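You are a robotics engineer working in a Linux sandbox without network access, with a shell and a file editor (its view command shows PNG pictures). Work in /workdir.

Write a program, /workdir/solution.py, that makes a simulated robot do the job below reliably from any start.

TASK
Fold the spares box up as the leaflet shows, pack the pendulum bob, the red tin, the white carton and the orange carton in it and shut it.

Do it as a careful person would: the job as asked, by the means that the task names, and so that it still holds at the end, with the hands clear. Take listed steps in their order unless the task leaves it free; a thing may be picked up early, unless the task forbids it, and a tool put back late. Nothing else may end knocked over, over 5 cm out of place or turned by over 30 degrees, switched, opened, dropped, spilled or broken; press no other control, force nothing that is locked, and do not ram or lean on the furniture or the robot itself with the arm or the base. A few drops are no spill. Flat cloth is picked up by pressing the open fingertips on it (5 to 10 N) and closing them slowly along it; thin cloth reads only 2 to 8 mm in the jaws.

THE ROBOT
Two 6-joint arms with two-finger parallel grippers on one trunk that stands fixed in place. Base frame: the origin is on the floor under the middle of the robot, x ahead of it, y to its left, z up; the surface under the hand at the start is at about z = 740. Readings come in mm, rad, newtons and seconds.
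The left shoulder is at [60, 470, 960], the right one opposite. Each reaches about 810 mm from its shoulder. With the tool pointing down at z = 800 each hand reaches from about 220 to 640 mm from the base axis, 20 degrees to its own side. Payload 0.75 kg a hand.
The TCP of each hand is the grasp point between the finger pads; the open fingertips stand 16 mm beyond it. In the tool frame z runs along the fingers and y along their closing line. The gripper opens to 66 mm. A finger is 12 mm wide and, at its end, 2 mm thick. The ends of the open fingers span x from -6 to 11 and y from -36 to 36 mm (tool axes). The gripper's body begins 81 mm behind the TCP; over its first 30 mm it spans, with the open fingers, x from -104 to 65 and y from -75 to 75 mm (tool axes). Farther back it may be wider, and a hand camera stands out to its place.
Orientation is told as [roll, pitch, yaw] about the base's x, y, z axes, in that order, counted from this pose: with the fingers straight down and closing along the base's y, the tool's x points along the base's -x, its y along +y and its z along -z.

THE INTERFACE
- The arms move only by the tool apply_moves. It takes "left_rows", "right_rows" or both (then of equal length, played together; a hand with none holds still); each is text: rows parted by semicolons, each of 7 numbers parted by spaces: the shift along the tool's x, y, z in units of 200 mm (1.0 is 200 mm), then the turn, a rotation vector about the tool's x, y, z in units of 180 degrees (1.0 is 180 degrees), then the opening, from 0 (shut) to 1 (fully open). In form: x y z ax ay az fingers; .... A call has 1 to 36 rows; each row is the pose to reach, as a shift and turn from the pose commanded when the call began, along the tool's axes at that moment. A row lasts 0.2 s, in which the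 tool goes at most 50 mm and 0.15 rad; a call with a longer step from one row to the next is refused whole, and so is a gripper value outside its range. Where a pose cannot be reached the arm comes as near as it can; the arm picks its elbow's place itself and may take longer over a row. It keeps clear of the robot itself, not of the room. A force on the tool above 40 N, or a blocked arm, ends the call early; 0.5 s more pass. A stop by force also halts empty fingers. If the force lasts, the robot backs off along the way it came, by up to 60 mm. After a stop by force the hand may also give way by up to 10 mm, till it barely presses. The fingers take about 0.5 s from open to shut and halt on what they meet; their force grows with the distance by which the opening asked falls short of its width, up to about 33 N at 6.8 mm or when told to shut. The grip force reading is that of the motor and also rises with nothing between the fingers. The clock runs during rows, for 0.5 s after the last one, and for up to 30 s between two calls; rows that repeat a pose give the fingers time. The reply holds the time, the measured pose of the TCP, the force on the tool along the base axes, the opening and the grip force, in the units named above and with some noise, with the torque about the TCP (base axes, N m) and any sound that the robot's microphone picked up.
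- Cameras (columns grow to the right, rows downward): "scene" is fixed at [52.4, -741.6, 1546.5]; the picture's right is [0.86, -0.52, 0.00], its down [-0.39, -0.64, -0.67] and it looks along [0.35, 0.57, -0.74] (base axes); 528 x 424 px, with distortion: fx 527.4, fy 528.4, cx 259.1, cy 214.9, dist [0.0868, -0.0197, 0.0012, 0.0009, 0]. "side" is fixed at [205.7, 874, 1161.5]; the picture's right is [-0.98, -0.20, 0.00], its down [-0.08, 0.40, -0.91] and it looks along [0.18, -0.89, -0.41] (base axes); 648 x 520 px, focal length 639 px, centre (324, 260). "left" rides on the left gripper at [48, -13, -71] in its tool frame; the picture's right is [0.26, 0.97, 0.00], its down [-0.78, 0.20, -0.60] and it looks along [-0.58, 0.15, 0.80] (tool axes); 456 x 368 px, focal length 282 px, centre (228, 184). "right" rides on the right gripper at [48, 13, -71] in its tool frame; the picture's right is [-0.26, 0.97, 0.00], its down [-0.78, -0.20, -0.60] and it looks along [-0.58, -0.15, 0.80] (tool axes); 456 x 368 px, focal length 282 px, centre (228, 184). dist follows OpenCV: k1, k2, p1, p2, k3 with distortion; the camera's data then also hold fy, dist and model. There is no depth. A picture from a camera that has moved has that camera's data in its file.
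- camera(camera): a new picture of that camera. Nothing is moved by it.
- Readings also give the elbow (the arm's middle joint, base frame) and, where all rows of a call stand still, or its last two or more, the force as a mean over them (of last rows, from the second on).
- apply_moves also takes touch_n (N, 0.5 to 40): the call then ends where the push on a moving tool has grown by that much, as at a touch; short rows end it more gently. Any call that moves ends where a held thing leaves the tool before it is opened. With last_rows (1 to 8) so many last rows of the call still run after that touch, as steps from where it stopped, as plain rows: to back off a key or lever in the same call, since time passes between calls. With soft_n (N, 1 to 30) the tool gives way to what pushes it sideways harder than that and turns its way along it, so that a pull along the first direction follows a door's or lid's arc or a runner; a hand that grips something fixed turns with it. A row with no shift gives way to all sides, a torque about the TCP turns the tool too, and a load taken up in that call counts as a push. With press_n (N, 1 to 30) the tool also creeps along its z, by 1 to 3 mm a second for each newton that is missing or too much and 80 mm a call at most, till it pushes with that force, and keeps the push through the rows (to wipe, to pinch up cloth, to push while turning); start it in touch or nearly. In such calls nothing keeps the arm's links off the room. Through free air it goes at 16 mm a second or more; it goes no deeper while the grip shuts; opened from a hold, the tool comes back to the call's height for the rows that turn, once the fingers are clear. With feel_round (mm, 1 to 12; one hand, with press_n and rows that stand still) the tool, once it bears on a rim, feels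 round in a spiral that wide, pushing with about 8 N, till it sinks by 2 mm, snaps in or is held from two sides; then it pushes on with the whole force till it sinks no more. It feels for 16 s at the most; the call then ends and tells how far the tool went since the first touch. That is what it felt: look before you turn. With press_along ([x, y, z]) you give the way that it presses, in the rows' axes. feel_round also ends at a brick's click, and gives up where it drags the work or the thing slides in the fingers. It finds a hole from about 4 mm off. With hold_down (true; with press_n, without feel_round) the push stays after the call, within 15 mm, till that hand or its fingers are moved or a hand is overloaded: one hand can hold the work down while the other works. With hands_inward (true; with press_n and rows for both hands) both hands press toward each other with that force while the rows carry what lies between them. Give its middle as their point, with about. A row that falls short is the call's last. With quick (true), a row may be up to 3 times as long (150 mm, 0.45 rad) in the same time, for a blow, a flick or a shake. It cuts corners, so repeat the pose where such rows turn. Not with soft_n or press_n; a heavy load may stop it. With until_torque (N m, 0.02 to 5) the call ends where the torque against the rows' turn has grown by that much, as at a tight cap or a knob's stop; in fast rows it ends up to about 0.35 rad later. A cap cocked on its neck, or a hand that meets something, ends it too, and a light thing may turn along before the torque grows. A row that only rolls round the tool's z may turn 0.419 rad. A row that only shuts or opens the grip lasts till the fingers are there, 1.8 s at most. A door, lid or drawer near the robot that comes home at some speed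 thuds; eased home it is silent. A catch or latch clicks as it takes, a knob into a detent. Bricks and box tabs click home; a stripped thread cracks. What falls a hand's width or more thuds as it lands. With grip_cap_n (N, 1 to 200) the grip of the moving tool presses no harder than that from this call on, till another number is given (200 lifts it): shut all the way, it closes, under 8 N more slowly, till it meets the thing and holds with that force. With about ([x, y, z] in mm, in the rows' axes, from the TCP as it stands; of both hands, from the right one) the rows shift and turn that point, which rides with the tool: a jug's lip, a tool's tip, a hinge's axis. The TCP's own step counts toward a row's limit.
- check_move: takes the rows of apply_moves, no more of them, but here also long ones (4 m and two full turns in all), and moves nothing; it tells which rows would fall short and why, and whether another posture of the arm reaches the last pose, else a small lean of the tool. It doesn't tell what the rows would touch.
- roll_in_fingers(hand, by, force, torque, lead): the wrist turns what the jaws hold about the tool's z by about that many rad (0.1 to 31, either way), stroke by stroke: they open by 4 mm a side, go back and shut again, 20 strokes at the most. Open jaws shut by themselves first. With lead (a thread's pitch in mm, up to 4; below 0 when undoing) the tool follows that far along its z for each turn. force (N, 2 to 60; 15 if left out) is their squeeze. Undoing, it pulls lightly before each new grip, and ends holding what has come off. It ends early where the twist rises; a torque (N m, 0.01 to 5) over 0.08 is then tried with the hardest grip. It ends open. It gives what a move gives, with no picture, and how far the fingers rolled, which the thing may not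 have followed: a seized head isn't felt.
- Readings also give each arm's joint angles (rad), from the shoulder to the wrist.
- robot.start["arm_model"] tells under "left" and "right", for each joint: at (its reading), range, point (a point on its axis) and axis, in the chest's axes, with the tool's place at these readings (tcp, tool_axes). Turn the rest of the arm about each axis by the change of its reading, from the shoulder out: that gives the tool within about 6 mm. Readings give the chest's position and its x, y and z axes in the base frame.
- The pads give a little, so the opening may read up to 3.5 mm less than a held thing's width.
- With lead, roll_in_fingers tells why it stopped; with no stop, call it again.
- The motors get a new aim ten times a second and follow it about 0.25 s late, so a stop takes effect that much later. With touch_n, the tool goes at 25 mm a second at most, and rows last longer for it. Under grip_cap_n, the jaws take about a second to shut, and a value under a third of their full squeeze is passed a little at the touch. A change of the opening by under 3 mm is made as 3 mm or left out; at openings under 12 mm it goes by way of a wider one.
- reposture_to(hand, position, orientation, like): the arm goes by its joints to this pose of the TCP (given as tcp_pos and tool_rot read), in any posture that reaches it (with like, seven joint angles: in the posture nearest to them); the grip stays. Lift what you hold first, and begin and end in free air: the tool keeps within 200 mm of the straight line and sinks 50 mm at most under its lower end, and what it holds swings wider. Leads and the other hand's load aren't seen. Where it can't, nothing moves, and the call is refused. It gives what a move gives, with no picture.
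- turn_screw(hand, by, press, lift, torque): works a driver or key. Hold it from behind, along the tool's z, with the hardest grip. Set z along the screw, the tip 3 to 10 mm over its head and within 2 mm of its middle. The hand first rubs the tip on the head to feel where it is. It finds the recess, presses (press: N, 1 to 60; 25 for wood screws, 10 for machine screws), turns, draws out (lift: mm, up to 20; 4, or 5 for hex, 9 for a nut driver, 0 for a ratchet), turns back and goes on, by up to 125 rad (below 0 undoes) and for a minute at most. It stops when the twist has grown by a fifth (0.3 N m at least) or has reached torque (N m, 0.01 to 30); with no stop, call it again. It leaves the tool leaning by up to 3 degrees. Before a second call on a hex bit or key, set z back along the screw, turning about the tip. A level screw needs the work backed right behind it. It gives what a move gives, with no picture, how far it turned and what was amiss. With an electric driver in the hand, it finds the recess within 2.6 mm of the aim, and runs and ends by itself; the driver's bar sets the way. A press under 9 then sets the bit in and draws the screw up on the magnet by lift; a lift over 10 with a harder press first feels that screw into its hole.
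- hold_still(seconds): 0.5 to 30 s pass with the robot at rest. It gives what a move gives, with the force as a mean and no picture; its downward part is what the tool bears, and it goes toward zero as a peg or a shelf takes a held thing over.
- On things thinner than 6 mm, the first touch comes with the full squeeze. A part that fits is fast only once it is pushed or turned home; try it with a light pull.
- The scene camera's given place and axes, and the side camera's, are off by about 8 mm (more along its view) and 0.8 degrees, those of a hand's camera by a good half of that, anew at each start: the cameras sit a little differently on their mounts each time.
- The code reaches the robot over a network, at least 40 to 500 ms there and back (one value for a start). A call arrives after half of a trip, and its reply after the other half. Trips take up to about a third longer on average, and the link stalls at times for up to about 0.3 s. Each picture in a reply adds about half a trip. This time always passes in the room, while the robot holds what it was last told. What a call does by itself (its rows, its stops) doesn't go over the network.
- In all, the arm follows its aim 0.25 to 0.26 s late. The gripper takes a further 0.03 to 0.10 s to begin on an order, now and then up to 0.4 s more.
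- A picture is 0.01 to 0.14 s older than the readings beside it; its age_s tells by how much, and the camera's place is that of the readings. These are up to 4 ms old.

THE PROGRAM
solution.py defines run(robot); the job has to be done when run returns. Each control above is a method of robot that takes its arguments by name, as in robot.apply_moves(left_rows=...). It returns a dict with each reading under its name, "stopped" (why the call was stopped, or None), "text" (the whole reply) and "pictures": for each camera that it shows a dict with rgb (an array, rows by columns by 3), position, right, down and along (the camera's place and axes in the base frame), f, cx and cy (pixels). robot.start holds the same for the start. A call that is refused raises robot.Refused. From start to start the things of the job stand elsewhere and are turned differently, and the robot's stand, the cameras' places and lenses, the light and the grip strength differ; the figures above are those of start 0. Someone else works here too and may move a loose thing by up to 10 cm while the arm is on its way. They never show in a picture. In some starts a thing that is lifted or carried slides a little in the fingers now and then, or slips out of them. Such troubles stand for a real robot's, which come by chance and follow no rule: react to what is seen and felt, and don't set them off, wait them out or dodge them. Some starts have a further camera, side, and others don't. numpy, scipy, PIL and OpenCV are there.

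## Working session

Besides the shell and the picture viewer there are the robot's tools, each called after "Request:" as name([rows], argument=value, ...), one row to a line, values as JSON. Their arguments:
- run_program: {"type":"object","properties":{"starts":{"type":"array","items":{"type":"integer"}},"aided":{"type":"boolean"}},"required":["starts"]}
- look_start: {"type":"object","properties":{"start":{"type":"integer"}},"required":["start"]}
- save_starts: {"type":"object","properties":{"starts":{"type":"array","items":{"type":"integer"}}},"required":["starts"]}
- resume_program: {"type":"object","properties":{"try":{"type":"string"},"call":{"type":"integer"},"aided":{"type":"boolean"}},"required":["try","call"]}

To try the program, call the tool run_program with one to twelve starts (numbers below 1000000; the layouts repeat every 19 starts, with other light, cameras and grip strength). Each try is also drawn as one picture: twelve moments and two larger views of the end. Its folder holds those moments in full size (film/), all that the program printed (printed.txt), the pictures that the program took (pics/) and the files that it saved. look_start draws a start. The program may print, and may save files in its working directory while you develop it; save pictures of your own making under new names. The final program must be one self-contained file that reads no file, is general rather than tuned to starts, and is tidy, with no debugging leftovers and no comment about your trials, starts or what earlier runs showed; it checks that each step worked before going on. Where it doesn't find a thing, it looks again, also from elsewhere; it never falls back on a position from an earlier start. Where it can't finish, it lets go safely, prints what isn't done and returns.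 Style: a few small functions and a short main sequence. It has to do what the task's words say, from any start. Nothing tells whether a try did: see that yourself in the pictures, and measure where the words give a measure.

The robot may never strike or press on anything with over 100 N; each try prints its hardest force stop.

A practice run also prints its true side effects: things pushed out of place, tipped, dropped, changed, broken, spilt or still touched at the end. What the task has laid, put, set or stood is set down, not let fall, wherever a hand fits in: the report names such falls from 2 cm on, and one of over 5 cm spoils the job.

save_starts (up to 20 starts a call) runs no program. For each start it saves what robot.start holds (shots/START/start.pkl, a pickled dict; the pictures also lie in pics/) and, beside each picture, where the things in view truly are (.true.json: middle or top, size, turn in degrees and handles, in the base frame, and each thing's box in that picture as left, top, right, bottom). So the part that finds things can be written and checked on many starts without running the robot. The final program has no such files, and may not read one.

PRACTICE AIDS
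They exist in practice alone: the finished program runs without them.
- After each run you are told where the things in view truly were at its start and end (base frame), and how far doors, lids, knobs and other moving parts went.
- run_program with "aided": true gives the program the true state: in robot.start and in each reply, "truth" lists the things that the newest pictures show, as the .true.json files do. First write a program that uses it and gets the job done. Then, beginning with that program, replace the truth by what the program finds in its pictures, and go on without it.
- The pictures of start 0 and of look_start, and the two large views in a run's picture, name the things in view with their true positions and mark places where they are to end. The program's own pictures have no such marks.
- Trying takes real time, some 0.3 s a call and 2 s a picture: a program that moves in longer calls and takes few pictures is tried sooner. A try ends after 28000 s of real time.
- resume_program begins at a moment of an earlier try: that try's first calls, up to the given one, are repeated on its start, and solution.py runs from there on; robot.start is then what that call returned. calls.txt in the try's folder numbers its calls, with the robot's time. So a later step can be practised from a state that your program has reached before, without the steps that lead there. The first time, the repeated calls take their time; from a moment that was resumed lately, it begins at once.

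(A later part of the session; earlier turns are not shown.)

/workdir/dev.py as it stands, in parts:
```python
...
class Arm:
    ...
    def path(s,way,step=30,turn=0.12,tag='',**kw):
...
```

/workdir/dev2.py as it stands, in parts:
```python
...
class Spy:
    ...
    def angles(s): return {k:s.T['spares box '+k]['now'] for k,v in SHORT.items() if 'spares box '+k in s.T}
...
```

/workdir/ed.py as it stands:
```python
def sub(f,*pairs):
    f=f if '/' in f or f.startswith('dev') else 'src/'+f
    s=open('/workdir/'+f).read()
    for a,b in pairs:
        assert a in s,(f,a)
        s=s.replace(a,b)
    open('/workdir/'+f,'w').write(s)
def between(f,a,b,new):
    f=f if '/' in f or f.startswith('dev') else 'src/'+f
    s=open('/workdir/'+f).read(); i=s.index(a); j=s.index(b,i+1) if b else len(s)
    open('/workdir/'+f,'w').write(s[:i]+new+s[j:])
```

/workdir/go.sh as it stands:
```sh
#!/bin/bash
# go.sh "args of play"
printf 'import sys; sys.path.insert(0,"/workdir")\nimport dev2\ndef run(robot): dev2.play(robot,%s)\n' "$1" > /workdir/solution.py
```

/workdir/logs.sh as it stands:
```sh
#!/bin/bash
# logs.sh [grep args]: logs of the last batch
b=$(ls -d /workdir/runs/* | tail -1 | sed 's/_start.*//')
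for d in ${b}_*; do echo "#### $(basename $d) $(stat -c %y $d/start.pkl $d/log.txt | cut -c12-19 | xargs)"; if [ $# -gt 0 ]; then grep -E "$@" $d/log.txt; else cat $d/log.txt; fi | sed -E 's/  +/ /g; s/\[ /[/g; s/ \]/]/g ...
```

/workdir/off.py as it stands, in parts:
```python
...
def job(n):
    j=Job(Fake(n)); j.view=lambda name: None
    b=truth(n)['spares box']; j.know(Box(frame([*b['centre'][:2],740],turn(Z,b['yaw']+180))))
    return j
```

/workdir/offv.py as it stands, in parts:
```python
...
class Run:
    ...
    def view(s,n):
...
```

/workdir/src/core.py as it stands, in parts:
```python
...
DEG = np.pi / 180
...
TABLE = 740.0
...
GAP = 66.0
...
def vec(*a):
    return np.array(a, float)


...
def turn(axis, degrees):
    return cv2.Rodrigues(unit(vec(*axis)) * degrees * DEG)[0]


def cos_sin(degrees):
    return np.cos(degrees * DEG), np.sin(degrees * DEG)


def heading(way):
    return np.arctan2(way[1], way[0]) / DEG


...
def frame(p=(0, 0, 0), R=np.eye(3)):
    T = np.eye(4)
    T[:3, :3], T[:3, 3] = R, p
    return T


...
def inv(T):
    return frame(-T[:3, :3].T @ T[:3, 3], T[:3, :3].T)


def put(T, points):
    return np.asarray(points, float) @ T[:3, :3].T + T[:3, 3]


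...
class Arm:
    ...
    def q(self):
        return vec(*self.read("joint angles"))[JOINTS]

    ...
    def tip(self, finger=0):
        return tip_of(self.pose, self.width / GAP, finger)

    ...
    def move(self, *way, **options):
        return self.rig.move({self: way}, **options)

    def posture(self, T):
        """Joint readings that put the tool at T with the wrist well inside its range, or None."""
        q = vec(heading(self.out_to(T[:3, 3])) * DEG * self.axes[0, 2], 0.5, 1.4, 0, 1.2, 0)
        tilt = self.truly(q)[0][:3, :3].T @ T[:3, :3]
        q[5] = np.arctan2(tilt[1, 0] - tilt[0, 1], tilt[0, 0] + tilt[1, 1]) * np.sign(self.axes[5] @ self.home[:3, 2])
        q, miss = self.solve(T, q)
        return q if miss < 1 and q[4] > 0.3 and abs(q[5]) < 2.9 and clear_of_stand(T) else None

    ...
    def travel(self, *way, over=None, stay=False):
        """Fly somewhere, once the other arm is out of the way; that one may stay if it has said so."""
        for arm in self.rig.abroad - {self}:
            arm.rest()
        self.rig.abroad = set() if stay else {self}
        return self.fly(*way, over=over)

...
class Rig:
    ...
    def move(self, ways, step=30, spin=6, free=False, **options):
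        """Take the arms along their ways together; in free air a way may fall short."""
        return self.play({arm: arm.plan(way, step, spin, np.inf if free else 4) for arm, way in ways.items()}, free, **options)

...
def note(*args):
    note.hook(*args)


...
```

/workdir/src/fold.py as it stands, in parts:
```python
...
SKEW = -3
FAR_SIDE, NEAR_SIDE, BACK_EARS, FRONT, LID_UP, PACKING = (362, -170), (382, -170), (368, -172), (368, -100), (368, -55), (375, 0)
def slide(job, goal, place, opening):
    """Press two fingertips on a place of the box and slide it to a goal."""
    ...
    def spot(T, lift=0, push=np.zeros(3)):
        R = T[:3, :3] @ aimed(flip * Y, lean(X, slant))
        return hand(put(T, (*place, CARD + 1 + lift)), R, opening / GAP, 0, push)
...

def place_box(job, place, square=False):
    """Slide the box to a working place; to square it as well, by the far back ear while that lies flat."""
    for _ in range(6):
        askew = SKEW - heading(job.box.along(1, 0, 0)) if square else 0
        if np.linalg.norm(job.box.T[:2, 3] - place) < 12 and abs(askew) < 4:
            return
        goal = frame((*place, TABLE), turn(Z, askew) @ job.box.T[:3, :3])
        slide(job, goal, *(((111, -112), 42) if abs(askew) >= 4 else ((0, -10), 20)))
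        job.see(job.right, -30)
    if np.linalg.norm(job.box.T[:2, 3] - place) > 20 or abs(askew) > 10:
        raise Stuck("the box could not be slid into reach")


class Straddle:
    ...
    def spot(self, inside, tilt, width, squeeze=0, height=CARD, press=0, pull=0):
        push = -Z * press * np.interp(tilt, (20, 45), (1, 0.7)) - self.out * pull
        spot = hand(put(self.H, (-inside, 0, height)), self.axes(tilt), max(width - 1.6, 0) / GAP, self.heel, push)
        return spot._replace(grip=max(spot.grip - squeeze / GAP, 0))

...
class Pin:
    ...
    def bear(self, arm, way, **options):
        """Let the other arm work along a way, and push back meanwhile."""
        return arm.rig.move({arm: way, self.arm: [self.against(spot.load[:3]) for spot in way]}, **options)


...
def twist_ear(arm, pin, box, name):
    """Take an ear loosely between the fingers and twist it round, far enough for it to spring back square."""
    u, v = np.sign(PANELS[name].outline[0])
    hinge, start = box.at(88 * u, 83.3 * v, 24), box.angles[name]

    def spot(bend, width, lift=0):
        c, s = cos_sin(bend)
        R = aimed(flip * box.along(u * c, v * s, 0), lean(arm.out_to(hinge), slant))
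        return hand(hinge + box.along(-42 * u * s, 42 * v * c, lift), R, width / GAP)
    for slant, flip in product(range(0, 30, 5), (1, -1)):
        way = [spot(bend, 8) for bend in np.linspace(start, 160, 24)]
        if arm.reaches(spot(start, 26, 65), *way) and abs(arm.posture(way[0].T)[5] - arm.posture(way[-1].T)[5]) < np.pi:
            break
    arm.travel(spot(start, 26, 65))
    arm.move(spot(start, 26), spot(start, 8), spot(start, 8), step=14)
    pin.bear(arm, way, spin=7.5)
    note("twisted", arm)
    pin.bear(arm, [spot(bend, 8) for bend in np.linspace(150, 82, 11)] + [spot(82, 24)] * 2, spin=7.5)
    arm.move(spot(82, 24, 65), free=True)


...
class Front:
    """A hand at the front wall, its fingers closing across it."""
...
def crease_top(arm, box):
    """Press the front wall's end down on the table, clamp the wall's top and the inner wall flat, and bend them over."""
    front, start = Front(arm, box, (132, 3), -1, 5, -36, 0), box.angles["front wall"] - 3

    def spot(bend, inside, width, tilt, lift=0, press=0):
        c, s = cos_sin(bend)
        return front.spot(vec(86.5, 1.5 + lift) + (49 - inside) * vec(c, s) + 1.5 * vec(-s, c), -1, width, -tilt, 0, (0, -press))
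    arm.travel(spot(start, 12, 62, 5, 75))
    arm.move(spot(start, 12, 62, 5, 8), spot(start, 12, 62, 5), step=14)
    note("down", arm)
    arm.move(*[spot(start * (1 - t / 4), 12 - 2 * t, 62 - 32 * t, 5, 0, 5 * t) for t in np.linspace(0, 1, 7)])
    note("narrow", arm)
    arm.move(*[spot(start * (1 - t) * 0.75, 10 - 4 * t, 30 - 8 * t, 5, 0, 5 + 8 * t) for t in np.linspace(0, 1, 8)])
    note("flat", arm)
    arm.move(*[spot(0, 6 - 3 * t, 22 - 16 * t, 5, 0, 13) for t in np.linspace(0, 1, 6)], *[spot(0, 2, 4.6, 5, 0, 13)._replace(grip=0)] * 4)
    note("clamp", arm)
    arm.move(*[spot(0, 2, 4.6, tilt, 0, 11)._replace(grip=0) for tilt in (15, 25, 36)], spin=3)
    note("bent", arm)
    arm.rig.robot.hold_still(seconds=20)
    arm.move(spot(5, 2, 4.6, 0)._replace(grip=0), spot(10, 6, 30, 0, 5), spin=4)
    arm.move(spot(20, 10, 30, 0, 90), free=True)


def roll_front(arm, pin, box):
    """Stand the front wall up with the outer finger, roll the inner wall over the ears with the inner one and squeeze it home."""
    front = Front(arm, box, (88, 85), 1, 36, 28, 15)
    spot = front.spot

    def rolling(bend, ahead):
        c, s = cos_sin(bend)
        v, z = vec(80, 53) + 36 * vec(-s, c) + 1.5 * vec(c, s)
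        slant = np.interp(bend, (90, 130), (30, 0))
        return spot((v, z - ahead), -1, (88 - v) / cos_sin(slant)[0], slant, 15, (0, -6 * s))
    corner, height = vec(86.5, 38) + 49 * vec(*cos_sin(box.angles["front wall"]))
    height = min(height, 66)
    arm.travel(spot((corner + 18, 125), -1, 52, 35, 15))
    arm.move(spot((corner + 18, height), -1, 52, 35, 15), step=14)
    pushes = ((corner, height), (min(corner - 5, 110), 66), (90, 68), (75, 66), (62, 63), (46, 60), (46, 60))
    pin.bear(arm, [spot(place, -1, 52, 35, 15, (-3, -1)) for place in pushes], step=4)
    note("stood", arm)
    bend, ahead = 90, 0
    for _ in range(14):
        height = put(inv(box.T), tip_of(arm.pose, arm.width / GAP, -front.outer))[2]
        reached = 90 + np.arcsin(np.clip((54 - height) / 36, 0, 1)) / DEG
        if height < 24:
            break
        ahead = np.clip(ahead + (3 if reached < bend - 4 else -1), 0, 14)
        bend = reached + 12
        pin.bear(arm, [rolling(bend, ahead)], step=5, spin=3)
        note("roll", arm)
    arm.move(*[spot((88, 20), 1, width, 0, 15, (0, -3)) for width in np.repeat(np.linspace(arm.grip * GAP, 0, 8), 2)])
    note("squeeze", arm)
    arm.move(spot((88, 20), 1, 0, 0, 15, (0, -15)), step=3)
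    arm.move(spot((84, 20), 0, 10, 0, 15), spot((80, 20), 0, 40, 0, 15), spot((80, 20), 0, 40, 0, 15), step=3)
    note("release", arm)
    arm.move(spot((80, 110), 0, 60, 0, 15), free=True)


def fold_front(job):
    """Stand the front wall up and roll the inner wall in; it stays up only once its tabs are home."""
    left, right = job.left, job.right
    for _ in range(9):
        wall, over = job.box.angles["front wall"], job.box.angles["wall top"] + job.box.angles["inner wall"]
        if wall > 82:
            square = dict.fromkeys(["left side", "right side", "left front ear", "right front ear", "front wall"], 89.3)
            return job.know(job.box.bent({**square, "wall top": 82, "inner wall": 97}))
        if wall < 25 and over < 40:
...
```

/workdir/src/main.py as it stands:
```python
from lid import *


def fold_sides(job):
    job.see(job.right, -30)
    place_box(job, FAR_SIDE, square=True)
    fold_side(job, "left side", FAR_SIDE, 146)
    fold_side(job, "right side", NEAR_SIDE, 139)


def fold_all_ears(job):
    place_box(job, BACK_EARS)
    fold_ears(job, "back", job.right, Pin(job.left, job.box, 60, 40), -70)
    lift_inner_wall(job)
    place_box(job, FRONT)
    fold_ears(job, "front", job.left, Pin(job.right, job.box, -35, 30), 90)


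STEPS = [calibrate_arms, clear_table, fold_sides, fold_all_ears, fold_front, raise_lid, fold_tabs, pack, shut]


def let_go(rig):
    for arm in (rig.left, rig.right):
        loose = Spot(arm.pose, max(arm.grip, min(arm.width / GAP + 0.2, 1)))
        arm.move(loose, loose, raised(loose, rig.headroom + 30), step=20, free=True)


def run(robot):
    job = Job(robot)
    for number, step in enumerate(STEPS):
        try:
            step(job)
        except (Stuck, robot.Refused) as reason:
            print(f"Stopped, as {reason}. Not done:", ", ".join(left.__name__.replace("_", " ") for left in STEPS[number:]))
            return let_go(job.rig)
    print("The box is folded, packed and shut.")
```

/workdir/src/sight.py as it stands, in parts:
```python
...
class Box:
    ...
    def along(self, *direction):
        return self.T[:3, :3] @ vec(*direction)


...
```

Request:
run_program(starts=[1,5,10,14], aided=true)

```text
start 1: the program ran to its end; ended at 1321 s after 557 calls; force stops 0; side effects: none; picture: runs/091_start1/film.png
truly, at the start (base frame, mm): spares box middle [284.0, -177.0, 741.0], turned 170.0 degrees; pendulum bob middle [260.0, 118.0, 749.0], turned 139.0 degrees; spares box inside top [284.0, -179.0, 743.0], turned 170.0 degrees; red tin middle [515.0, 25.0, 749.0], turned 68.0 degrees; white carton middle [407.0, 439.0, 749.0], turned -94.0 degrees; orange carton middle [442.0, 173.0, 750.0], turned 11.0 degrees; pendulum spider middle [402.0, 330.0, 765.0], turned -92.0 degrees; spares box front wall middle [303.0, -68.0, 741.0], turned to -0.0 degrees (shut 90.0, open 0.0); spares box wall top middle [308.0, -40.0, 741.0], turned to -0.0 degrees (shut 90.0, open 0.0); spares box right front ear middle [194.0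, -47.0, 741.0], turned to -0.0 degrees (shut 90.0, open 0.0); spares box inner wall middle [313.0, -13.0, 741.0], turned to -0.0 degrees (shut 90.0, open 0.0); spares box right side middle [174.0, -158.0, 741.0], turned to 0.0 degrees (shut 90.0, open 0.0); spares box left front ear middle [413.0, -86.0, 741.0], turned to -0.0 degrees (shut 90.0, open 0.0); spares box left side middle [393.0, -197.0, 741.0], turned to 0.0 degrees (shut 90.0, open 0.0); spares box back wall middle [264.0, -287.0, 741.0], turned to -0.0 degrees (shut 90.0, open 0.0); spares box right back ear middle [155.0, -267.0, 741.0], turned to 0.0 degrees (shut 90.0, open 0.0)
truly, at the end (base frame, mm): spares box middle [363.0, -90.0, 741.0], turned -178.0 degrees; pendulum bob middle [310.0, 325.0, 749.0], turned 171.0 degrees; spares box inside top [363.0, -91.0, 743.0], turned -178.0 degrees; red tin middle [373.0, 548.0, 749.0], turned 127.0 degrees; white carton middle [407.0, 439.0, 749.0], turned -94.0 degrees; orange carton middle [310.0, 431.0, 750.0], turned 41.0 degrees; spares box inner wall middle [360.0, -10.0, 796.0], turned to 38.5 degrees (shut 90.0, open 0.0); spares box wall top middle [359.0, 15.0, 789.0], turned to 63.9 degrees (shut 90.0, open 0.0); spares box right front ear middle [299.0, -8.0, 770.0], turned to 88.3 degrees (shut 90.0, open 0.0); yellow carton middle [260.0, -635.0, 750.0], turned -10.0 degrees; spares box front wall middle [359.0, 7.0, 764.0], turned to 65.3 degrees (shut 90.0, open 0.0); spares box right side middle [273.0, -93.0, 766.0], turned to 82.2 degrees (shut 90.0, open 0.0); green carton middle [400.0, -640.0, 749.0], turned 7.0 degrees; spares box left front ear middle [420.0, -3.0, 769.0], turned to 88.5 degrees (shut 90.0, open 0.0);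 spares box right back ear middle [303.0, -181.0, 769.0], turned to 78.5 degrees (shut 90.0, open 0.0); spares box left side middle [452.0, -86.0, 766.0], turned to 83.4 degrees (shut 90.0, open 0.0)
truly, parts that move: spares box front wall turns from 90 (shut) to 0 (open) degrees: -0 at the start, -0.3 to 110.8 on the way, 65.3 at the end; spares box wall top turns from 90 (shut) to 0 (open) degrees: -0 at the start, -0.1 to 108.5 on the way, 63.9 at the end; spares box right front ear turns from 90 (shut) to 0 (open) degrees: -0 at the start, -2.3 to 159.5 on the way, 88.3 at the end; spares box inner wall turns from 90 (shut) to 0 (open) degrees: -0 at the start, -0 to 69.2 on the way, 38.5 at the end; spares box right side turns from 90 (shut) to 0 (open) degrees: 0 at the start, 0 to 135.6 on the way, 82.2 at the end; spares box left front ear turns from 90 (shut) to 0 (open) degrees: -0 at the start, -10 to 159.8 on the way, 88.5 at the end; spares box left side turns from 90 (shut) to 0 (open) degrees: 0 at the start, 0 to 139.4 on the way, 83.4 at the end; spares box back wall turns from 90 (shut) to 0 (open) degrees: -0 at the start, -0.2 to 0.2 on the way, 0 at the end

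start 5: the program ran to its end; ended at 876 s after 400 calls; force stops 0; side effects: none; picture: runs/091_start5/film.png
truly, at the start (base frame, mm): spares box middle [405.0, -245.0, 741.0], turned 160.0 degrees; pendulum bob middle [571.0, 120.0, 749.0], turned 107.0 degrees; spares box inside top [404.0, -247.0, 743.0], turned 160.0 degrees; red tin middle [412.0, 6.0, 749.0], turned 73.0 degrees; white carton middle [256.0, 392.0, 749.0], turned 94.0 degrees; orange carton middle [501.0, 24.0, 750.0], turned -166.0 degrees; spares box right side middle [300.0, -208.0, 741.0], turned to 0.0 degrees (shut 90.0, open 0.0); spares box right front ear middle [338.0, -102.0, 741.0], turned to -0.0 degrees (shut 90.0, open 0.0); spares box front wall middle [442.0, -140.0, 741.0], turned to -0.0 degrees (shut 90.0, open 0.0); pendulum spider middle [452.0, 280.0, 765.0], turned -92.0 degrees; spares box wall top middle [452.0, -114.0, 741.0], turned to -0.0 degrees (shut 90.0, open 0.0); spares box right back ear middle [263.0, -312.0, 741.0], turned to 0.0 degrees (shut 90.0, open 0.0); spares box inner wall middle [461.0, -88.0, 741.0], turned to 0.0 degrees (shut 90.0, open 0.0); spares box back wall middle [368.0, -350.0, 741.0], turned to -0.0 degrees (shut 90.0, open 0.0); spares box left side middle [510.0, -282.0, 741.0], turned to 0.0 degrees (shut 90.0, open 0.0); spares box left front ear middle [547.0, -176.0, 741.0], turned to -0.0 degrees (shut 90.0, open 0.0)
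truly, at the end (base frame, mm): spares box middle [376.0, -102.0, 741.0], turned 173.0 degrees; pendulum bob middle [352.0, 361.0, 749.0], turned 121.0 degrees; spares box inside top [376.0, -103.0, 743.0], turned 173.0 degrees; red tin middle [334.0, 271.0, 749.0], turned 90.0 degrees; white carton middle [256.0, 392.0, 749.0], turned 94.0 degrees; orange carton middle [339.0, 472.0, 750.0], turned -125.0 degrees; spares box right front ear middle [299.0, 21.0, 766.0], turned to -0.5 degrees (shut 90.0, open 0.0); spares box right side middle [285.0, -91.0, 766.0], turned to 79.2 degrees (shut 90.0, open 0.0); yellow carton middle [310.0, -685.0, 750.0], turned -10.0 degrees; spares box front wall middle [389.0, 9.0, 742.0], turned to 0.0 degrees (shut 90.0, open 0.0); spares box inner wall middle [396.0, 63.0, 748.0], turned to 14.7 degrees (shut 90.0, open 0.0); spares box wall top middle [393.0, 37.0, 742.0], turned to -0.1 degrees (shut 90.0, open 0.0); spares box lid flap middle [337.0, -418.0, 742.0], turned to 0.0 degrees (shut 90.0, open 0.0); spares box left front ear middle [484.0, -1.0, 764.0], turned to 2.0 degrees (shut 90.0, open 0.0); spares box right back ear middle [301.0, -182.0, 771.0], turned to 78.0 degrees (shut 90.0, open 0.0); green carton middle [450.0, -690.0, 749.0], turned 7.0 degrees
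truly, parts that move: spares box right side turns from 90 (shut) to 0 (open) degrees: 0 at the start, 0 to 137.9 on the way, 79.2 at the end; spares box right front ear turns from 90 (shut) to 0 (open) degrees: -0 at the start, -6.9 to 0.4 on the way, -0.5 at the end; spares box front wall turns from 90 (shut) to 0 (open) degrees: -0 at the start, -0.6 to 0.4 on the way, 0 at the end; spares box wall top turns from 90 (shut) to 0 (open) degrees: -0 at the start, -2.2 to 11.1 on the way, -0.1 at the end; spares box right back ear turns from 90 (shut) to 0 (open) degrees: 0 at the start, -6.9 to 153.4 on the way, 78 at the end; spares box inner wall turns from 90 (shut) to 0 (open) degrees: 0 at the start, 0 to 39 on the way, 14.7 at the end; spares box back wall turns from 90 (shut) to 0 (open) degrees: -0 at the start, -0 to 0.3 on the way, 0 at the end; spares box left side turns from 90 (shut) to 0 (open) degrees: 0 at the start, 0 to 138.4 on the way, 66.5 at the end

start 10: the program ran to its end; ended at 1194 s after 493 calls; force stops 0; side effects: wp roll is still touched; wp inner is still touched; picture: runs/091_start10/film.png
truly, at the start (base frame, mm): spares box middle [401.0, -394.0, 741.0], turned 145.0 degrees; pendulum bob middle [571.0, -166.0, 749.0], turned 122.0 degrees; spares box inside top [400.0, -395.0, 743.0], turned 145.0 degrees; red tin middle [492.0, -25.0, 749.0], turned 122.0 degrees; white carton middle [353.0, 233.0, 749.0], turned 93.0 degrees; orange carton middle [323.0, 72.0, 750.0], turned -86.0 degrees; spares box back wall middle [337.0, -485.0, 741.0], turned to -0.0 degrees (shut 90.0, open 0.0); spares box right side middle [311.0, -330.0, 741.0], turned to 0.0 degrees (shut 90.0, open 0.0); spares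 box left side middle [492.0, -458.0, 741.0], turned to 0.0 degrees (shut 90.0, open 0.0); spares box right back ear middle [247.0, -420.0, 741.0], turned to 0.0 degrees (shut 90.0, open 0.0); spares box front wall middle [466.0, -303.0, 741.0], turned to -0.0 degrees (shut 90.0, open 0.0); spares box left back ear middle [428.0, -548.0, 741.0], turned to 0.0 degrees (shut 90.0, open 0.0); pendulum spider middle [452.0, 180.0, 765.0], turned -92.0 degrees; spares box wall top middle [482.0, -280.0, 741.0], turned to -0.0 degrees (shut 90.0, open 0.0); spares box right front ear middle [376.0, -238.0, 741.0], turned to -0.0 degrees (shut 90.0, open 0.0); spares box left front ear middle [557.0, -366.0, 741.0], turned to -0.0 degrees (shut 90.0, open 0.0)
truly, at the end (base frame, mm): spares box middle [372.0, -105.0, 742.0], turned 177.0 degrees; pendulum bob middle [329.0, 490.0, 749.0], turned -153.0 degrees; spares box inside top [372.0, -107.0, 743.0], turned 177.0 degrees; red tin middle [401.0, 311.0, 749.0], turned 147.0 degrees; white carton middle [326.0, 270.0, 749.0], turned 94.0 degrees; orange carton middle [305.0, 393.0, 750.0], turned -27.0 degrees; spares box inner wall middle [378.0, 13.0, 767.0], turned to 27.1 degrees (shut 90.0, open 0.0); spares box wall top middle [379.0, 29.0, 745.0], turned to 103.0 degrees (shut 90.0, open 0.0); spares box front wall middle [378.0, 6.0, 741.0], turned to 0.1 degrees (shut 90.0, open 0.0); spares box left front ear middle [438.0, -20.0, 770.0], turned to 78.6 degrees (shut 90.0, open 0.0); spares box right front ear middle [313.0, -13.0, 771.0], turned to 78.4 degrees (shut 90.0, open 0.0); spares box left side middle [462.0, -110.0, 766.0], turned to 81.2 degrees (shut 90.0, open 0.0); spares box right side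 middle [280.0, -100.0, 766.0], turned to 78.4 degrees (shut 90.0, open 0.0); pendulum spider middle [452.0, 180.0, 765.0], turned -92.0 degrees; spares box left back ear middle [430.0, -197.0, 770.0], turned to 78.3 degrees (shut 90.0, open 0.0); spares box right back ear middle [302.0, -190.0, 771.0], turned to 77.4 degrees (shut 90.0, open 0.0)
truly, parts that move: spares box back wall turns from 90 (shut) to 0 (open) degrees: -0 at the start, -0 to 0.2 on the way, 0 at the end; spares box right side turns from 90 (shut) to 0 (open) degrees: 0 at the start, 0 to 138.8 on the way, 78.4 at the end; spares box left side turns from 90 (shut) to 0 (open) degrees: 0 at the start, 0 to 142.9 on the way, 81.2 at the end; spares box right back ear turns from 90 (shut) to 0 (open) degrees: 0 at the start, -8.9 to 151.2 on the way, 77.4 at the end; spares box front wall turns from 90 (shut) to 0 (open) degrees: -0 at the start, -0.2 to 90.7 on the way, 0.1 at the end; spares box left back ear turns from 90 (shut) to 0 (open) degrees: 0 at the start, -18.9 to 153.4 on the way, 78.3 at the end; spares box wall top turns from 90 (shut) to 0 (open) degrees: -0 at the start, -0.2 to 103 on the way, 103 at the end; spares box right front ear turns from 90 (shut) to 0 (open) degrees: -0 at the start, -8.9 to 151.3 on the way, 78.4 at the end

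start 14: the program ran to its end; ended at 1010 s after 439 calls; force stops 0; side effects: wp roll is still touched; wp inner is still touched; picture: runs/091_start14/film.png
truly, at the start (base frame, mm): spares box middle [365.0, -130.0, 741.0], turned 171.0 degrees; pendulum bob middle [343.0, 99.0, 749.0], turned -134.0 degrees; spares box inside top [365.0, -131.0, 743.0], turned 171.0 degrees; red tin middle [439.0, 160.0, 749.0], turned 12.0 degrees; white carton middle [322.0, 244.0, 749.0], turned 73.0 degrees; orange carton middle [583.0, -30.0, 750.0], turned -1.0 degrees; spares box right side middle [255.0, -112.0, 741.0], turned to 0.0 degrees (shut 90.0, open 0.0); spares box back wall middle [348.0, -240.0, 741.0], turned to -0.0 degrees (shut 90.0, open 0.0); spares box front wall middle [382.0, -20.0, 741.0], turned to -0.0 degrees (shut 90.0, open 0.0); spares box right back ear middle [238.0, -222.0, 741.0], turned to 0.0 degrees (shut 90.0, open 0.0); spares box left side middle [475.0, -147.0, 741.0], turned to 0.0 degrees (shut 90.0, open 0.0); spares box right front ear middle [273.0, -1.0, 741.0], turned to -0.0 degrees (shut 90.0, open 0.0); spares box wall top middle [387.0, 8.0, 741.0], turned to -0.0 degrees (shut 90.0, open 0.0); spares box left back ear middle [458.0, -256.0, 741.0], turned to 0.0 degrees (shut 90.0, open 0.0); spares box inner wall middle [391.0, 35.0, 741.0], turned to 0.0 degrees (shut 90.0, open 0.0); spares box left front ear middle [492.0, -36.0, 741.0], turned to -0.0 degrees (shut 90.0, open 0.0)
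truly, at the end (base frame, mm): spares box middle [377.0, -108.0, 742.0], turned 177.0 degrees; pendulum bob middle [317.0, 348.0, 749.0], turned -106.0 degrees; spares box inside top [377.0, -109.0, 743.0], turned 177.0 degrees; red tin middle [310.0, 451.0, 749.0], turned 47.0 degrees; white carton middle [322.0, 244.0, 749.0], turned 73.0 degrees; orange carton middle [410.0, 431.0, 750.0], turned 67.0 degrees; spares box inner wall middle [384.0, 10.0, 767.0], turned to 24.7 degrees (shut 90.0, open 0.0); spares box wall top middle [385.0, 27.0, 745.0], turned to 105.1 degrees (shut 90.0, open 0.0); spares box front wall middle [384.0, 3.0, 741.0], turned to 0.1 degrees (shut 90.0, open 0.0); spares box left front ear middle [444.0, -24.0, 770.0], turned to 80.6 degrees (shut 90.0, open 0.0); spares box right front ear middle [319.0, -15.0, 771.0], turned to 78.0 degrees (shut 90.0, open 0.0); spares box left side middle [467.0, -113.0, 766.0], turned to 80.6 degrees (shut 90.0, open 0.0); spares box right side middle [286.0, -102.0, 766.0], turned to 78.7 degrees (shut 90.0, open 0.0); spares box left back ear middle [435.0, -200.0, 770.0], turned to 79.1 degrees (shut 90.0, open 0.0); spares box right back ear middle [307.0, -193.0, 771.0], turned to 77.8 degrees (shut 90.0, open 0.0); spares box back wall middle [370.0, -219.0, 742.0], turned to -0.5 degrees (shut 90.0, open 0.0)
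truly, parts that move: spares box right side turns from 90 (shut) to 0 (open) degrees: 0 at the start, 0 to 141.8 on the way, 78.7 at the end; spares box back wall turns from 90 (shut) to 0 (open) degrees: -0 at the start, -0.6 to 0.3 on the way, -0.5 at the end; spares box front wall turns from 90 (shut) to 0 (open) degrees: -0 at the start, -0.2 to 88.5 on the way, 0.1 at the end; spares box right back ear turns from 90 (shut) to 0 (open) degrees: 0 at the start, -15.6 to 152.5 on the way, 77.8 at the end; spares box left side turns from 90 (shut) to 0 (open) degrees: 0 at the start, 0 to 138.8 on the way, 80.6 at the end; spares box right front ear turns from 90 (shut) to 0 (open) degrees: -0 at the start, -15.7 to 153.5 on the way, 78 at the end; spares box wall top turns from 90 (shut) to 0 (open) degrees: -0 at the start, -0.1 to 105.1 on the way, 105.1 at the end; spares box left back ear turns from 90 (shut) to 0 (open) degrees: 0 at the start, -8.8 to 154.8 on the way, 79.1 at the end
```

```bash
cd /workdir; ./logs.sh "rolled|STUCK|Error|!!|==|LOST|File" | cut -c1-170 | sed -E 's/\[[-0-9. ]+\] \[[-0-9. ]+\] \[/[/'
```

```text
#### 091_start1 02:10:12 02:31:57
== calibrate_arms done at call 40, 76 s, real 70 s cpu 14
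== clear_table done at call 125, 307 s, real 263 s cpu 28
173 rolled 40 18 [10 -1 11] g 39.8 0.2 box 355 -168 -3 | LS=10
191 rolled 35 18 [11 2 12] g 48.1 1.1 box 351 -167 -5 | LS=42
238 rolled 40 18 [-18 -10 19] g 48.1 1.2 box 376 -169 -7 | RS=35 LS=83
== fold_sides done at call 257, 640 s, real 581 s cpu 36
344 see LOST [-1.8 4.5 -0.2] n323 m1.3% box 366 -99 0 | I~11(+3) RS=78 LS=84 RF=-1 LF=85(+4) RB=79 LB=78
== fold_all_ears done at call 359, 898 s, real 871 s cpu 45
!! 504 STOP row 4 (left hand): the held thing left the tool; the comman
!! 534 STOP row 2 (left hand): the held thing left the tool; the comman
STUCK in fold_front 557 the left hand cannot reach [359. 65. 864.]
#### 091_start10 02:10:11 02:28:22
== calibrate_arms done at call 40, 73 s, real 68 s cpu 14
!! 85 STOP row 3 (left hand): the held thing left the tool; the comman
!! 204 STOP row 3 (left hand): the held thing left the tool; the comman
!! 205 STOP row 1 (left hand): the held thing left the tool; the comman
== clear_table done at call 244, 577 s, real 456 s cpu 42
277 rolled 40 18 [10 2 12] g 43.4 0.0 box 366 -178 -4 | LS=10
297 rolled 45 18 [11 1 12] g 45.1 7.8 box 365 -178 -5 | LS=49
345 rolled 45 15 [-22 -13 18] g 46.0 11.6 box 382 -166 -6 | RS=40 LS=85 LF=-7 LB~-7
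== fold_sides done at call 364, 868 s, real 775 s cpu 50
!! 437 STOP row 10 (left hand): the held thing left the tool; the comma
== fold_all_ears done at call 454, 1086 s, real 994 s cpu 56
STUCK in fold_front 493 the right hand cannot reach [383. 36. 771.]
#### 091_start14 02:10:13 02:26:21
== calibrate_arms done at call 40, 71 s, real 67 s cpu 14
== clear_table done at call 168, 392 s, real 322 s cpu 38
!! 199 STOP row 1 (right hand): the held thing left the tool; the comma
201 rolled 40 18 [11 3 8] g 42.9 0.0 box 369 -164 -5 | LS=10
221 rolled 45 18 [10 2 12] g 45.9 4.3 box 368 -164 -6 | LS=47
270 rolled 45 12 [-21 -16 22] g 47.2 7.9 box 389 -167 -7 | RS=40 LS=82
290 rolled 45 12 [-20 -14 19] g 45.1 1.9 box 391 -167 -7 | RS=58 LS=82
== fold_sides done at call 309, 694 s, real 637 s cpu 47
!! 383 STOP row 3 (left hand): the held thing left the tool; the comman
== fold_all_ears done at call 400, 905 s, real 874 s cpu 53
STUCK in fold_front 439 the right hand cannot reach [384. 36. 771.]
#### 091_start5 02:10:10 02:24:46
== calibrate_arms done at call 40, 71 s, real 70 s cpu 15
== clear_table done at call 125, 281 s, real 246 s cpu 27
154 rolled 23 18 [16 5 14] g 45.6 0.0 box 373 -176 -6 |
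!! 171 STOP row 1 (right hand): the held thing left the tool; the comma
173 rolled 35 18 [9 1 16] g 42.5 0.1 box 369 -175 -8 | LS=5
193 rolled 45 18 [10 1 13] g 44.1 0.1 box 366 -174 -9 | LS=14
210 rolled 29 18 [12 7 11] g 47.6 0.3 box 365 -174 -10 | LS=41
258 rolled 45 14 [-20 -14 18] g 46.4 4.7 box 386 -168 -11 | RS=40 LS=82
== fold_sides done at call 277, 604 s, real 578 s cpu 36
STUCK in fold_all_ears 400 the left front ear is not folded in
```

```bash
cd /workdir; c() { sed -E 's/  +/ /g; s/\[ /[/g; s/ \]/]/g; s/; the comman//' | cut -c1-175; }; sed -n '/fold_all_ears done/,$p' runs/091_start1/log.txt | c | awk '!/ roll /|| (n++%4==0)'; echo; sed -n '/fold_all_ears done/,$p' runs/091_start10/log.txt | c | tail -7; echo;  sed -n '/^258/,$p' runs/091_start5/log.txt | c; grep -E "^(2[5-9]|30)" runs/091_start14/log.txt | c
```

```text
== fold_all_ears done at call 359, 898 s, real 871 s cpu 45
366 see [-1. -0. -0.3] n404 m0.4% box 366 -99 0 | I~11 RS=77 LS=83 RF=77 LF=85
370 scoop [-5.4 179.2 0.8] [-6.1 147.6 17.7] [5 -2 -4] g 34.3 0.2 box 366 -99 0 | F=2 T=1 I=14 RS=77 LS=83 RF=77 LF=85
373 up [-3.5 74.7 84.3] [-8.4 43.3 100.5] [-7 14 3] g 34.1 0.1 box 366 -99 0 | F=90 T=7 I=20 RS=76 LS=83 RF=90 LF=90
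381 see [-1.2 0.4 0.6] n492 m0.3% box 366 -99 -1 | F=44(+4) T=1 I=14(-6) RS=76 LS~83 RF=77 LF=85
386 see [1.5 -1.4 0.6] n243 m0.3% box 366 -99 -1 | F=44(+4) T=1 I=14(-6) RS=76 LS=83 RF=77 LF=85
389 down [0.1 172.7 35.4] [0.4 111.2 30.3] [1 1 3] g 60.1 0.0 box 366 -99 -1 | F=44 T=1 I=14 RS=76 LS=83 RF=77 LF=85
391 narrow [0.7 150.8 28.4] [0.6 120.7 25.5] [12 20 0] g 28.6 1.2 box 366 -96 -1 | F=35 T=10 I=26 RS=76 LS=83 RF=77 LF=85
393 flat [0.5 152.7 5.] [0.5 129.1 3.] [-7 -12 12] g 22.1 2.2 box 366 -97 -1 | T=45 I=35 RS=76 LS=83 RF=77 LF=85
395 clamp [0.2 141.9 3.5] [0.2 134.2 2.7] [10 18 8] g 6.2 5.6 box 366 -99 -1 | T=58 I=32 RS=76 LS=83 RF=77 LF=85
397 bent [-1.6 136.4 4.9] [-1.5 132.5 2.2] [3 4 7] g 3.1 22.6 box 366 -100 -1 | T=104 I=24 RS=76 LS=83 RF=77 LF=85
404 see [1.2 -1.5 0.2] n254 m0.1% box 367 -98 -1 | F=13 T=64(-12) I=14(+15) RS=76 LS=83 RF=77 LF=85
410 see [-1.3 -1. 0.4] n482 m0.0% box 367 -98 -1 | F=13 T=64(-13) I~14(+14) RS=76 LS=83 RF=77 LF=85
414 trued [-97.8 44. 30.4] [-99.3 43.4 30.4] [-13 24 3] g 0.0 18.5 box 367 -98 -1 | F=8 T=64 I=14 RS=90 LS=83 RF=77 LF=85
420 see [-1. 0.5 0.4] n514 m0.1% box 367 -99 -1 | F=13 T=64(-13) I~14(+14) RS=81 LS=83 RF=77 LF=85
424 stood [4.6 74.4 53.9] [-3.6 34. 83.] [-11 15 20] g 48.9 0.1 box 368 -100 -1 | F=100 T=62 I=11 RS=75 LS=75 RF=146 LF=146
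426 roll [4.8 74.6 53.2] [-0.4 32.9 70.1] [-6 8 20] g 43.7 0.2 box 368 -100 -1 | F=100 T=59 I=11 RS=73 LS=73 RF=144 LF=143
434 roll [5.4 70.1 52.] [-0. 28.9 69.5] [-8 11 29] g 43.4 0.0 box 368 -100 -1 | F=106 T=60 I=9 RS=68 LS=68 RF=152 LF=152
442 roll [5.1 66.8 50.5] [-0.5 26.3 68.] [-5 6 28] g 42.9 0.1 box 368 -100 -1 | F=110 T=60 I=9 RS=62 LS=62 RF=153 LF=154
450 roll [5.5 66.2 50.2] [-0.1 25.7 67.7] [-4 3 27] g 42.9 0.2 box 368 -100 -1 | F=111 T=59 I=9 RS=61 LS=61 RF=154 LF=154
454 squeeze [5. 69.3 51.9] [5. 67.7 52.] [8 -17 15] g 0.0 16.5 box 368 -99 -1 | F=106 T=72 I=11 RS=61 LS=61 RF=158 LF=158
457 release [5.1 83.4 53.6] [4.8 43.3 55.6] [-8 15 25] g 38.5 0.1 box 368 -99 -1 | F=90 T=86 I=11 RS=62 LS=63 RF=155 LF=156
464 see [0.8 1.8 -0.3] n319 m0.9% box 368 -99 -1 | F=65 T=64(-6) I=12(+86) RS=65(+14) LS=67(+3) RF=95(-17) LF=94(-10)
471 see [-0.8 -0.7 -0.4] n435 m0.1% box 368 -99 -1 | F=65 T=64(-6) I=12(+86) RS=65 LS=67 RF=95(-17) LF=94(-10)
475 trued [113.5 44.1 36.6] [112.3 43.1 36.5] [20 -17 -6] g 0.0 17.4 box 367 -98 0 | F=48 T=66 I=16 RS=67 LS=86 RF=95 LF=94
481 see [-0.6 -0.2 0.3] n494 m0.0% box 366 -98 0 | F=53 T=63(-5) I=16(+82) RS=67 LS=84 RF=95(-17) LF=94(-10)
485 trued [-96.6 45.8 30.6] [-98.1 45.2 30.6] [-12 23 3] g 0.0 18.2 box 367 -98 0 | F=53 T=63 I=16 RS=92 LS=83 RF=94 LF=94
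491 see [-1.6 0.1 0.3] n478 m0.0% box 367 -98 0 | F=53 T=63(-5) I=16(+82) RS=81 LS=83 RF=94(-17) LF=94(-10)
495 stood [5.5 87.4 33.9] [-2.6 45. 62.6] [-9 14 7] g 50.2 1.0 box 367 -98 0 | F=91 T=62 I=16 RS=82 LS=84 RF=107 LF=101
501 roll [3.5 90.9 23.2] [0.5 48.8 34.3] [-7 12 4] g 42.1 1.1 box 367 -98 0 | F=88 T=94 I=30 RS=91 LS=90 RF=92 LF=90
!! 504 STOP row 4 (left hand): the held thing left the tool
506 squeeze [-0.8 93.1 19.] [-0.5 70.7 19.3] [11 -26 0] g 20.8 18.5 box 365 -94 1 | F=89 T=96 I=63 RS=91 LS=90 RF=90 LF=90
509 release [-0.9 99.3 20.7] [-0.8 59.5 20.6] [-9 17 5] g 38.2 0.3 box 364 -93 1 | F=88 T=94 I=49 RS=90 LS=90 RF=90 LF=90
516 see [0.3 0.5 0.4] n384 m0.5% box 364 -94 1 | F=65(-3) T=64(+4) I=35(+62) RS=81 LS=84 RF=88(-10) LF=89(-5)
523 see [-0.4 -0.5 0.6] n431 m0.0% box 364 -94 1 | F=65 T=64(+4) I=35(+62) RS=81 LS=83 RF=88(-10) LF=89(-5)
527 stood [8.3 88.4 34.2] [0.2 45.3 63.2] [-9 14 7] g 51.0 0.5 box 364 -94 1 | F=91 T=54 I=33 RS=82 LS=84 RF=110 LF=97
533 roll [0.5 91.1 26.9] [0.6 55.7 26.4] [-7 18 4] g 33.8 1.3 box 364 -94 1 | F=88 T=89 I=50 RS=89 LS=89 RF=90 LF=90
!! 534 STOP row 2 (left hand): the held thing left the tool
538 squeeze [-0.3 92.7 19.2] [0.1 71.3 19.8] [11 -24 0] g 19.8 18.3 box 363 -91 2 | F=89 T=92 I=69 RS=90 LS=90 RF=90 LF=90
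541 release [-1.3 97.1 22.1] [-1.2 57. 22.4] [-7 16 3] g 38.5 0.4 box 362 -90 2 | F=88 T=88 I=52 RS=89 LS=89 RF=89 LF=89
548 see [-0.1 0.3 0.5] n514 m0.0% box 362 -90 2 | F=65 T=64(+5) I=38(+51) RS=82 LS=84 RF=88(-10) LF=88(-5)
555 see [-0.8 -0.8 0.5] n432 m0.0% box 362 -90 2 | F=65 T=64(+5) I=38(+51) RS=82 LS=83 RF=88(-10) LF=88(-5)
STUCK in fold_front 557 the left hand cannot reach [359. 65. 864.]

481 see [-1.3 -0.7 0.] n197 m0.1% box 371 -105 -3 | F=44(+4) T=1 I=15(-6) RS=78 LS=81 RF=79 LF=79
484 down [-0.6 171.8 34.8] [-0.5 111. 29.7] [0 -1 4] g 59.5 0.1 box 371 -105 -3 | F=44 T=1 I=15 RS=78 LS=81 RF=79 LF=79
486 narrow [-2.1 150.8 27.7] [-2. 120.4 24.9] [12 20 2] g 28.9 2.3 box 371 -106 -3 | F=30 T=11 I=30 RS=78 LS=81 RF=79 LF=79
488 flat [-1.8 151.3 6.1] [-1.8 127.5 4.] [-11 -18 16] g 22.3 5.8 box 371 -105 -3 | T=38 I=40 RS=78 LS=81 RF=79 LF=79
490 clamp [-1.5 141.2 5.1] [-1.5 135. 4.5] [9 15 12] g 4.6 23.9 box 372 -105 -3 | T=55 I=40 RS=78 LS=81 RF=78 LF=79
492 bent [-0.7 137.5 8.5] [-0.7 133.2 5.4] [4 4 8] g 3.8 24.2 box 372 -105 -3 | T=94 I=34 RS=78 LS=81 RF=78 LF=79
STUCK in fold_front 493 the right hand cannot reach [383. 36. 771.]

258 rolled 45 14 [-122.8 -31.9 32.7] [-84.2 -31.4 4.2] [-20 -14 18] g 46.4 4.7 box 386 -168 -11 | RS=40 LS=82
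264 see [0.9 0.7 -0.7] n433 m0.0% box 387 -169 -11 | RS=15 LS=82
268 swept [-54.3 -28.3 29.5] [-19.9 -28.1 30.] [-9 -9 8] g 32.8 2.1 box 393 -168 -9 | RS=136 LS=82 RF=-2 RB=-2
277 see [0.5 -0.6 -0.1] n400 m0.0% box 394 -169 -9 | RS=82 LS=82
== fold_sides done at call 277, 604 s, real 578 s cpu 36
285 see [0.6 0.4 -0.8] n421 m0.0% box 381 -171 -8 | RS=82 LS=82
292 see [0.8 0.6 -0.9] n402 m0.0% box 381 -171 -8 | RS=82 LS=82
301 see [1.1 0.5 0.1] n419 m0.0% box 381 -171 -9 | RS=82 LS=77 LB=79(-3)
310 see [1. 0. 0.1] n419 m0.0% box 381 -171 -9 | RS=79 LS=77 RB=79 LB=79
330 see [-0.7 0.5 -0.1] n292 m0.1% box 380 -181 -9 | I~4 RS=79 LS=77 RB=78 LB=78(-3)
349 see [0.2 1.2 -0.7] n289 m0.1% box 378 -188 -8 | I~15(+3) RS=79 LS=77 RB=78 LB=78(-3)
357 see [0.8 0.2 -0.5] n364 m0.1% box 380 -118 -7 | I~15(+3) RS=79 LS=76 RB=78 LB=78(-3)
365 see [-0.5 0.2 -0.2] n398 m0.1% box 376 -102 -7 | I~15 RS=79 LS=76 RB=78 LB=78
371 see [-0.1 0.8 -0.2] n337 m0.3% box 376 -102 -7 | I~15(+3) RS=79 LS=76 RB=78 LB=78
380 see [0.4 1.4 -0.1] n364 m0.4% box 376 -102 -7 | I~15(+4) RS=79 LS=66 LF=3 RB=78 LB=78
389 see [0.1 0.9 -0.3] n363 m0.3% box 376 -102 -7 | I~15(+4) RS=79 LS=66 LF=2 RB=78 LB=78
398 see [0.7 1. -0.1] n353 m0.3% box 376 -102 -7 | I~15(+4) RS=79 LS=66 LF=2 RB=78 LB=78
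STUCK in fold_all_ears 400 the left front ear is not folded in
256 see [-0.2 -1.1 -0.1] n383 m0.2% box 387 -168 -8 | LS=82
270 rolled 45 12 [-123.8 -30.1 33.3] [-84.5 -29.6 4.5] [-21 -16 22] g 47.2 7.9 box 389 -167 -7 | RS=40 LS=82
276 see [-0.5 0. -0.4] n383 m0.1% box 390 -168 -7 | RS=16(-4) LS=82
290 rolled 45 12 [-120.4 -32.4 32.] [-82.7 -31.9 4.4] [-20 -14 19] g 45.1 1.9 box 391 -167 -7 | RS=58 LS=82
296 see [-0.5 -0. 0.2] n406 m0.1% box 392 -167 -7 | RS=26 LS=82
300 swept [-58.8 -28.5 27.7] [-24.3 -28.1 27.8] [-10 -10 12] g 32.9 3.0 box 395 -167 -5 | RS=138 LS=82 RF=-6 RB=-6
309 see [0.1 0. 0.1] n351 m0.1% box 396 -168 -5 | RS=84 LS=82 RF=-3 RB=-2
```

```bash
cd /workdir; cat off.py | head -40; cat > /tmp/t.py <<'EOF'
import sys; sys.path.insert(0,'/workdir')
from offv import *
R=Run('091_start1'); v=R.view(R.ns[-1]); job=R.job
for y in (-110,-100,-85):
  box=Box(frame((368,y,740),turn(Z,-2)))
  f=Front(job.left,box,(88,85),1,36,28,15)
  for aside in (15,5):
    out=[]
    for lean_,w in ((28,52),(35,52),(35,64),(42,64)):
      for place in ((150,125),(150,55),(46,60)):
        T=f.spot(place,-1,w,lean_,aside).T; q=job.left.posture(T)
        out.append('%.2f'%q[4] if q is not None else ' -- ')
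      out.append('|')
    print(y,aside,*out)
EOF
python3 /tmp/t.py
```

```text
# offline helpers: a fake robot that follows the plans exactly
import sys, pickle, json, glob, copy
sys.path.insert(0,'/workdir/src')
from main import *
import core
np.set_printoptions(precision=2,suppress=True,linewidth=200)
class Fake:
    Refused=RuntimeError
    def __init__(s,n): s.start=pickle.load(open(f'/workdir/shots/{n}/start.pkl','rb')); s.rows=0; s.calls=0; s.trace=[]
    def hold_still(s,seconds): pass
def fake_play(self, plans, free, **o):
    self.last=dict(self.last)
    for arm,rows in plans.items():
        self.robot.rows+=len(rows); self.robot.calls+=1
        self.robot.trace.append((arm,[r.wanted for r in rows]))
        arm.row=rows[-1]
        q=np.zeros(7); q[JOINTS]=arm.row.wanted
        self.last[arm.side+'_joint angles']=q
    return True
core.Rig.play=fake_play
def truth(n):
    T={}
    for f in glob.glob(f'/workdir/shots/{n}/pics/*.true.json')+glob.glob(f'/workdir/shots/{n}/*.true.json'):
        j=json.load(open(f))
        for t in (j if isinstance(j,list) else j['things']): T[t['name']]=t
    return T
def job(n):
    j=Job(Fake(n)); j.view=lambda name: None
    b=truth(n)['spares box']; j.know(Box(frame([*b['centre'][:2],740],turn(Z,b['yaw']+180))))
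    return j
-110 15 0.44  --  0.43 | 0.38  --  0.31 | 0.38  --  0.30 | 0.41 0.40  --  |
-110 5 0.65 0.50 0.62 | 0.58 0.47 0.51 | 0.58 0.47 0.51 | 0.57 0.52 0.47 |
-100 15 0.43  --  0.41 | 0.38  --   --  | 0.38  --   --  | 0.42 0.42  --  |
-100 5 0.65 0.49 0.61 | 0.58 0.47 0.50 | 0.58 0.47 0.50 | 0.58 0.53 0.47 |
-85 15 0.42  --  0.38 | 0.39 0.30  --  | 0.38 0.31  --  | 0.44 0.44 0.31 |
-85 5 0.64 0.49 0.58 | 0.59 0.48 0.49 | 0.58 0.48 0.48 | 0.59 0.54 0.47 |
```

```bash
cd /workdir; python3 - <<'EOF'
from ed import *
sub('core.py',('np.inf if free else 4)','np.inf if free else 12)'))
sub('fold.py',('''def place_box(job, place, square=False):
    """Slide the box to a working place; to square it as well, by the far back ear while that lies flat."""
    for _ in range(6):
        askew = SKEW - heading(job.box.along(1, 0, 0)) if square else 0
        if np.linalg.norm(job.box.T[:2, 3] - place) < 12 and abs(askew) < 4:
            return
        goal = frame((*place, TABLE), turn(Z, askew) @ job.box.T[:3, :3])
        slide(job, goal, *(((111, -112), 42) if abs(askew) >= 4 else ((0, -10), 20)))
''','''def place_box(job, place):
    """Slide the box to a working place and square it; a big turn is made by the far back ear, while that lies flat."""
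    for attempt in range(6):
        askew = SKEW - heading(job.box.along(1, 0, 0))
        if np.linalg.norm(job.box.T[:2, 3] - place) < 12 and abs(askew) < 4 + attempt:
            return
        by_ear = abs(askew) > 8 and job.box.angles["left side"] < 3
        slide(job, frame((*place, TABLE), turn(Z, SKEW)), *(((111, -112), 42) if by_ear else ((0, -10), 60)))
'''),
('spot(start, 26, 65), *way)','spot(start, 48, 65), *way)'),
('''    arm.travel(spot(start, 26, 65))
    arm.move(spot(start, 26), spot(start, 8), spot(start, 8), step=14)
''','''    arm.travel(spot(start, 48, 65))
    arm.move(spot(start, 48), spot(start, 28), spot(start, 8), spot(start, 8), step=14)
'''),
('''    arm.move(spot(5, 2, 4.6, 0)._replace(grip=0), spot(10, 6, 30, 0, 5), spin=4)
    arm.move(spot(20, 10, 30, 0, 90), free=True)
''','''    arm.move(spot(5, 2, 4.6, 8)._replace(grip=0), spot(10, 12, 30, 8, 5), spin=4, free=True)
    arm.move(spot(15, 12, 30, 12, 90), free=True)
'''))
between('fold.py','def roll_front(','def fold_front(','''def roll_front(arm, pin, box):
    """Stand the front wall up, roll the inner wall over the ears with the inner finger and squeeze it home."""
    front = Front(arm, box, (88, 85), 1, 36, 28, 8)

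    def spot(place, finger, width, slant, push=(0, 0)):
        return front.spot(place, finger, width, slant, 8, push)

    def rolling(bend, ahead):
        c, s = cos_sin(bend)
        v, z = vec(80, 53) + 36 * vec(-s, c) + 1.5 * vec(c, s)
        slant = np.interp(bend, (90, 130), (34, 0))
        return spot((v, z - ahead), -1, (88 - v) / cos_sin(slant)[0], slant, (0, -6 * s))
    corner, height = vec(86.5, 40) + 49 * vec(*cos_sin(box.angles["front wall"]))
    height = min(height, 64)
    arm.travel(spot((corner + 18, 125), -1, 64, 42))
    arm.move(spot((corner + 18, height), -1, 64, 42), step=14)
    pushes = ((corner, height), (min(corner - 5, 110), 63), (90, 65), (75, 64), (62, 62), (44, 60), (44, 60))
    pin.bear(arm, [spot(place, -1, 64, 42, (-3, -1)) for place in pushes], step=4)
    note("stood", arm)
    bend, ahead = 90, 0
    for _ in range(14):
        height = put(inv(box.T), arm.tip(-front.outer))[2]
        reached = 90 + np.arcsin(np.clip((54 - height) / 36, 0, 1)) / DEG
        if height < 24:
            break
        ahead = np.clip(ahead + (3 if reached < bend - 4 else -1), 0, 14)
        bend = reached + 12
        pin.bear(arm, [rolling(bend, ahead)], step=5, spin=3)
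        note("roll", arm)
    widths = np.linspace(arm.grip * GAP, 0, 16)
    pin.bear(arm, [spot((87, max(20 - 2.5 * row, 7)), 1, width, 0) for row, width in enumerate(widths)] + [spot((87, 7), 1, 0, 0)] * 3)
    note("squeeze", arm)
    arm.move(spot((84, 7), 0, 10, 0), *[spot((80, 10), 0, 40, 0)] * 2, step=3)
    note("release", arm)
    arm.move(spot((80, 110), 0, 60, 0), free=True)


''')
sub('main.py',('''    place_box(job, FAR_SIDE, square=True)
''',''))
EOF
grep -n "square=True" src/*.py; ./go.sh "verbose=('fold_front','raise_lid','fold_tabs','pack','shut'),pics=True,resume=('091_start10',454)"
```

```text
src/carry.py:152:    for grasp in grasps(arm, thing, room, (0, 8, 16), square=True) if thing else ():
```

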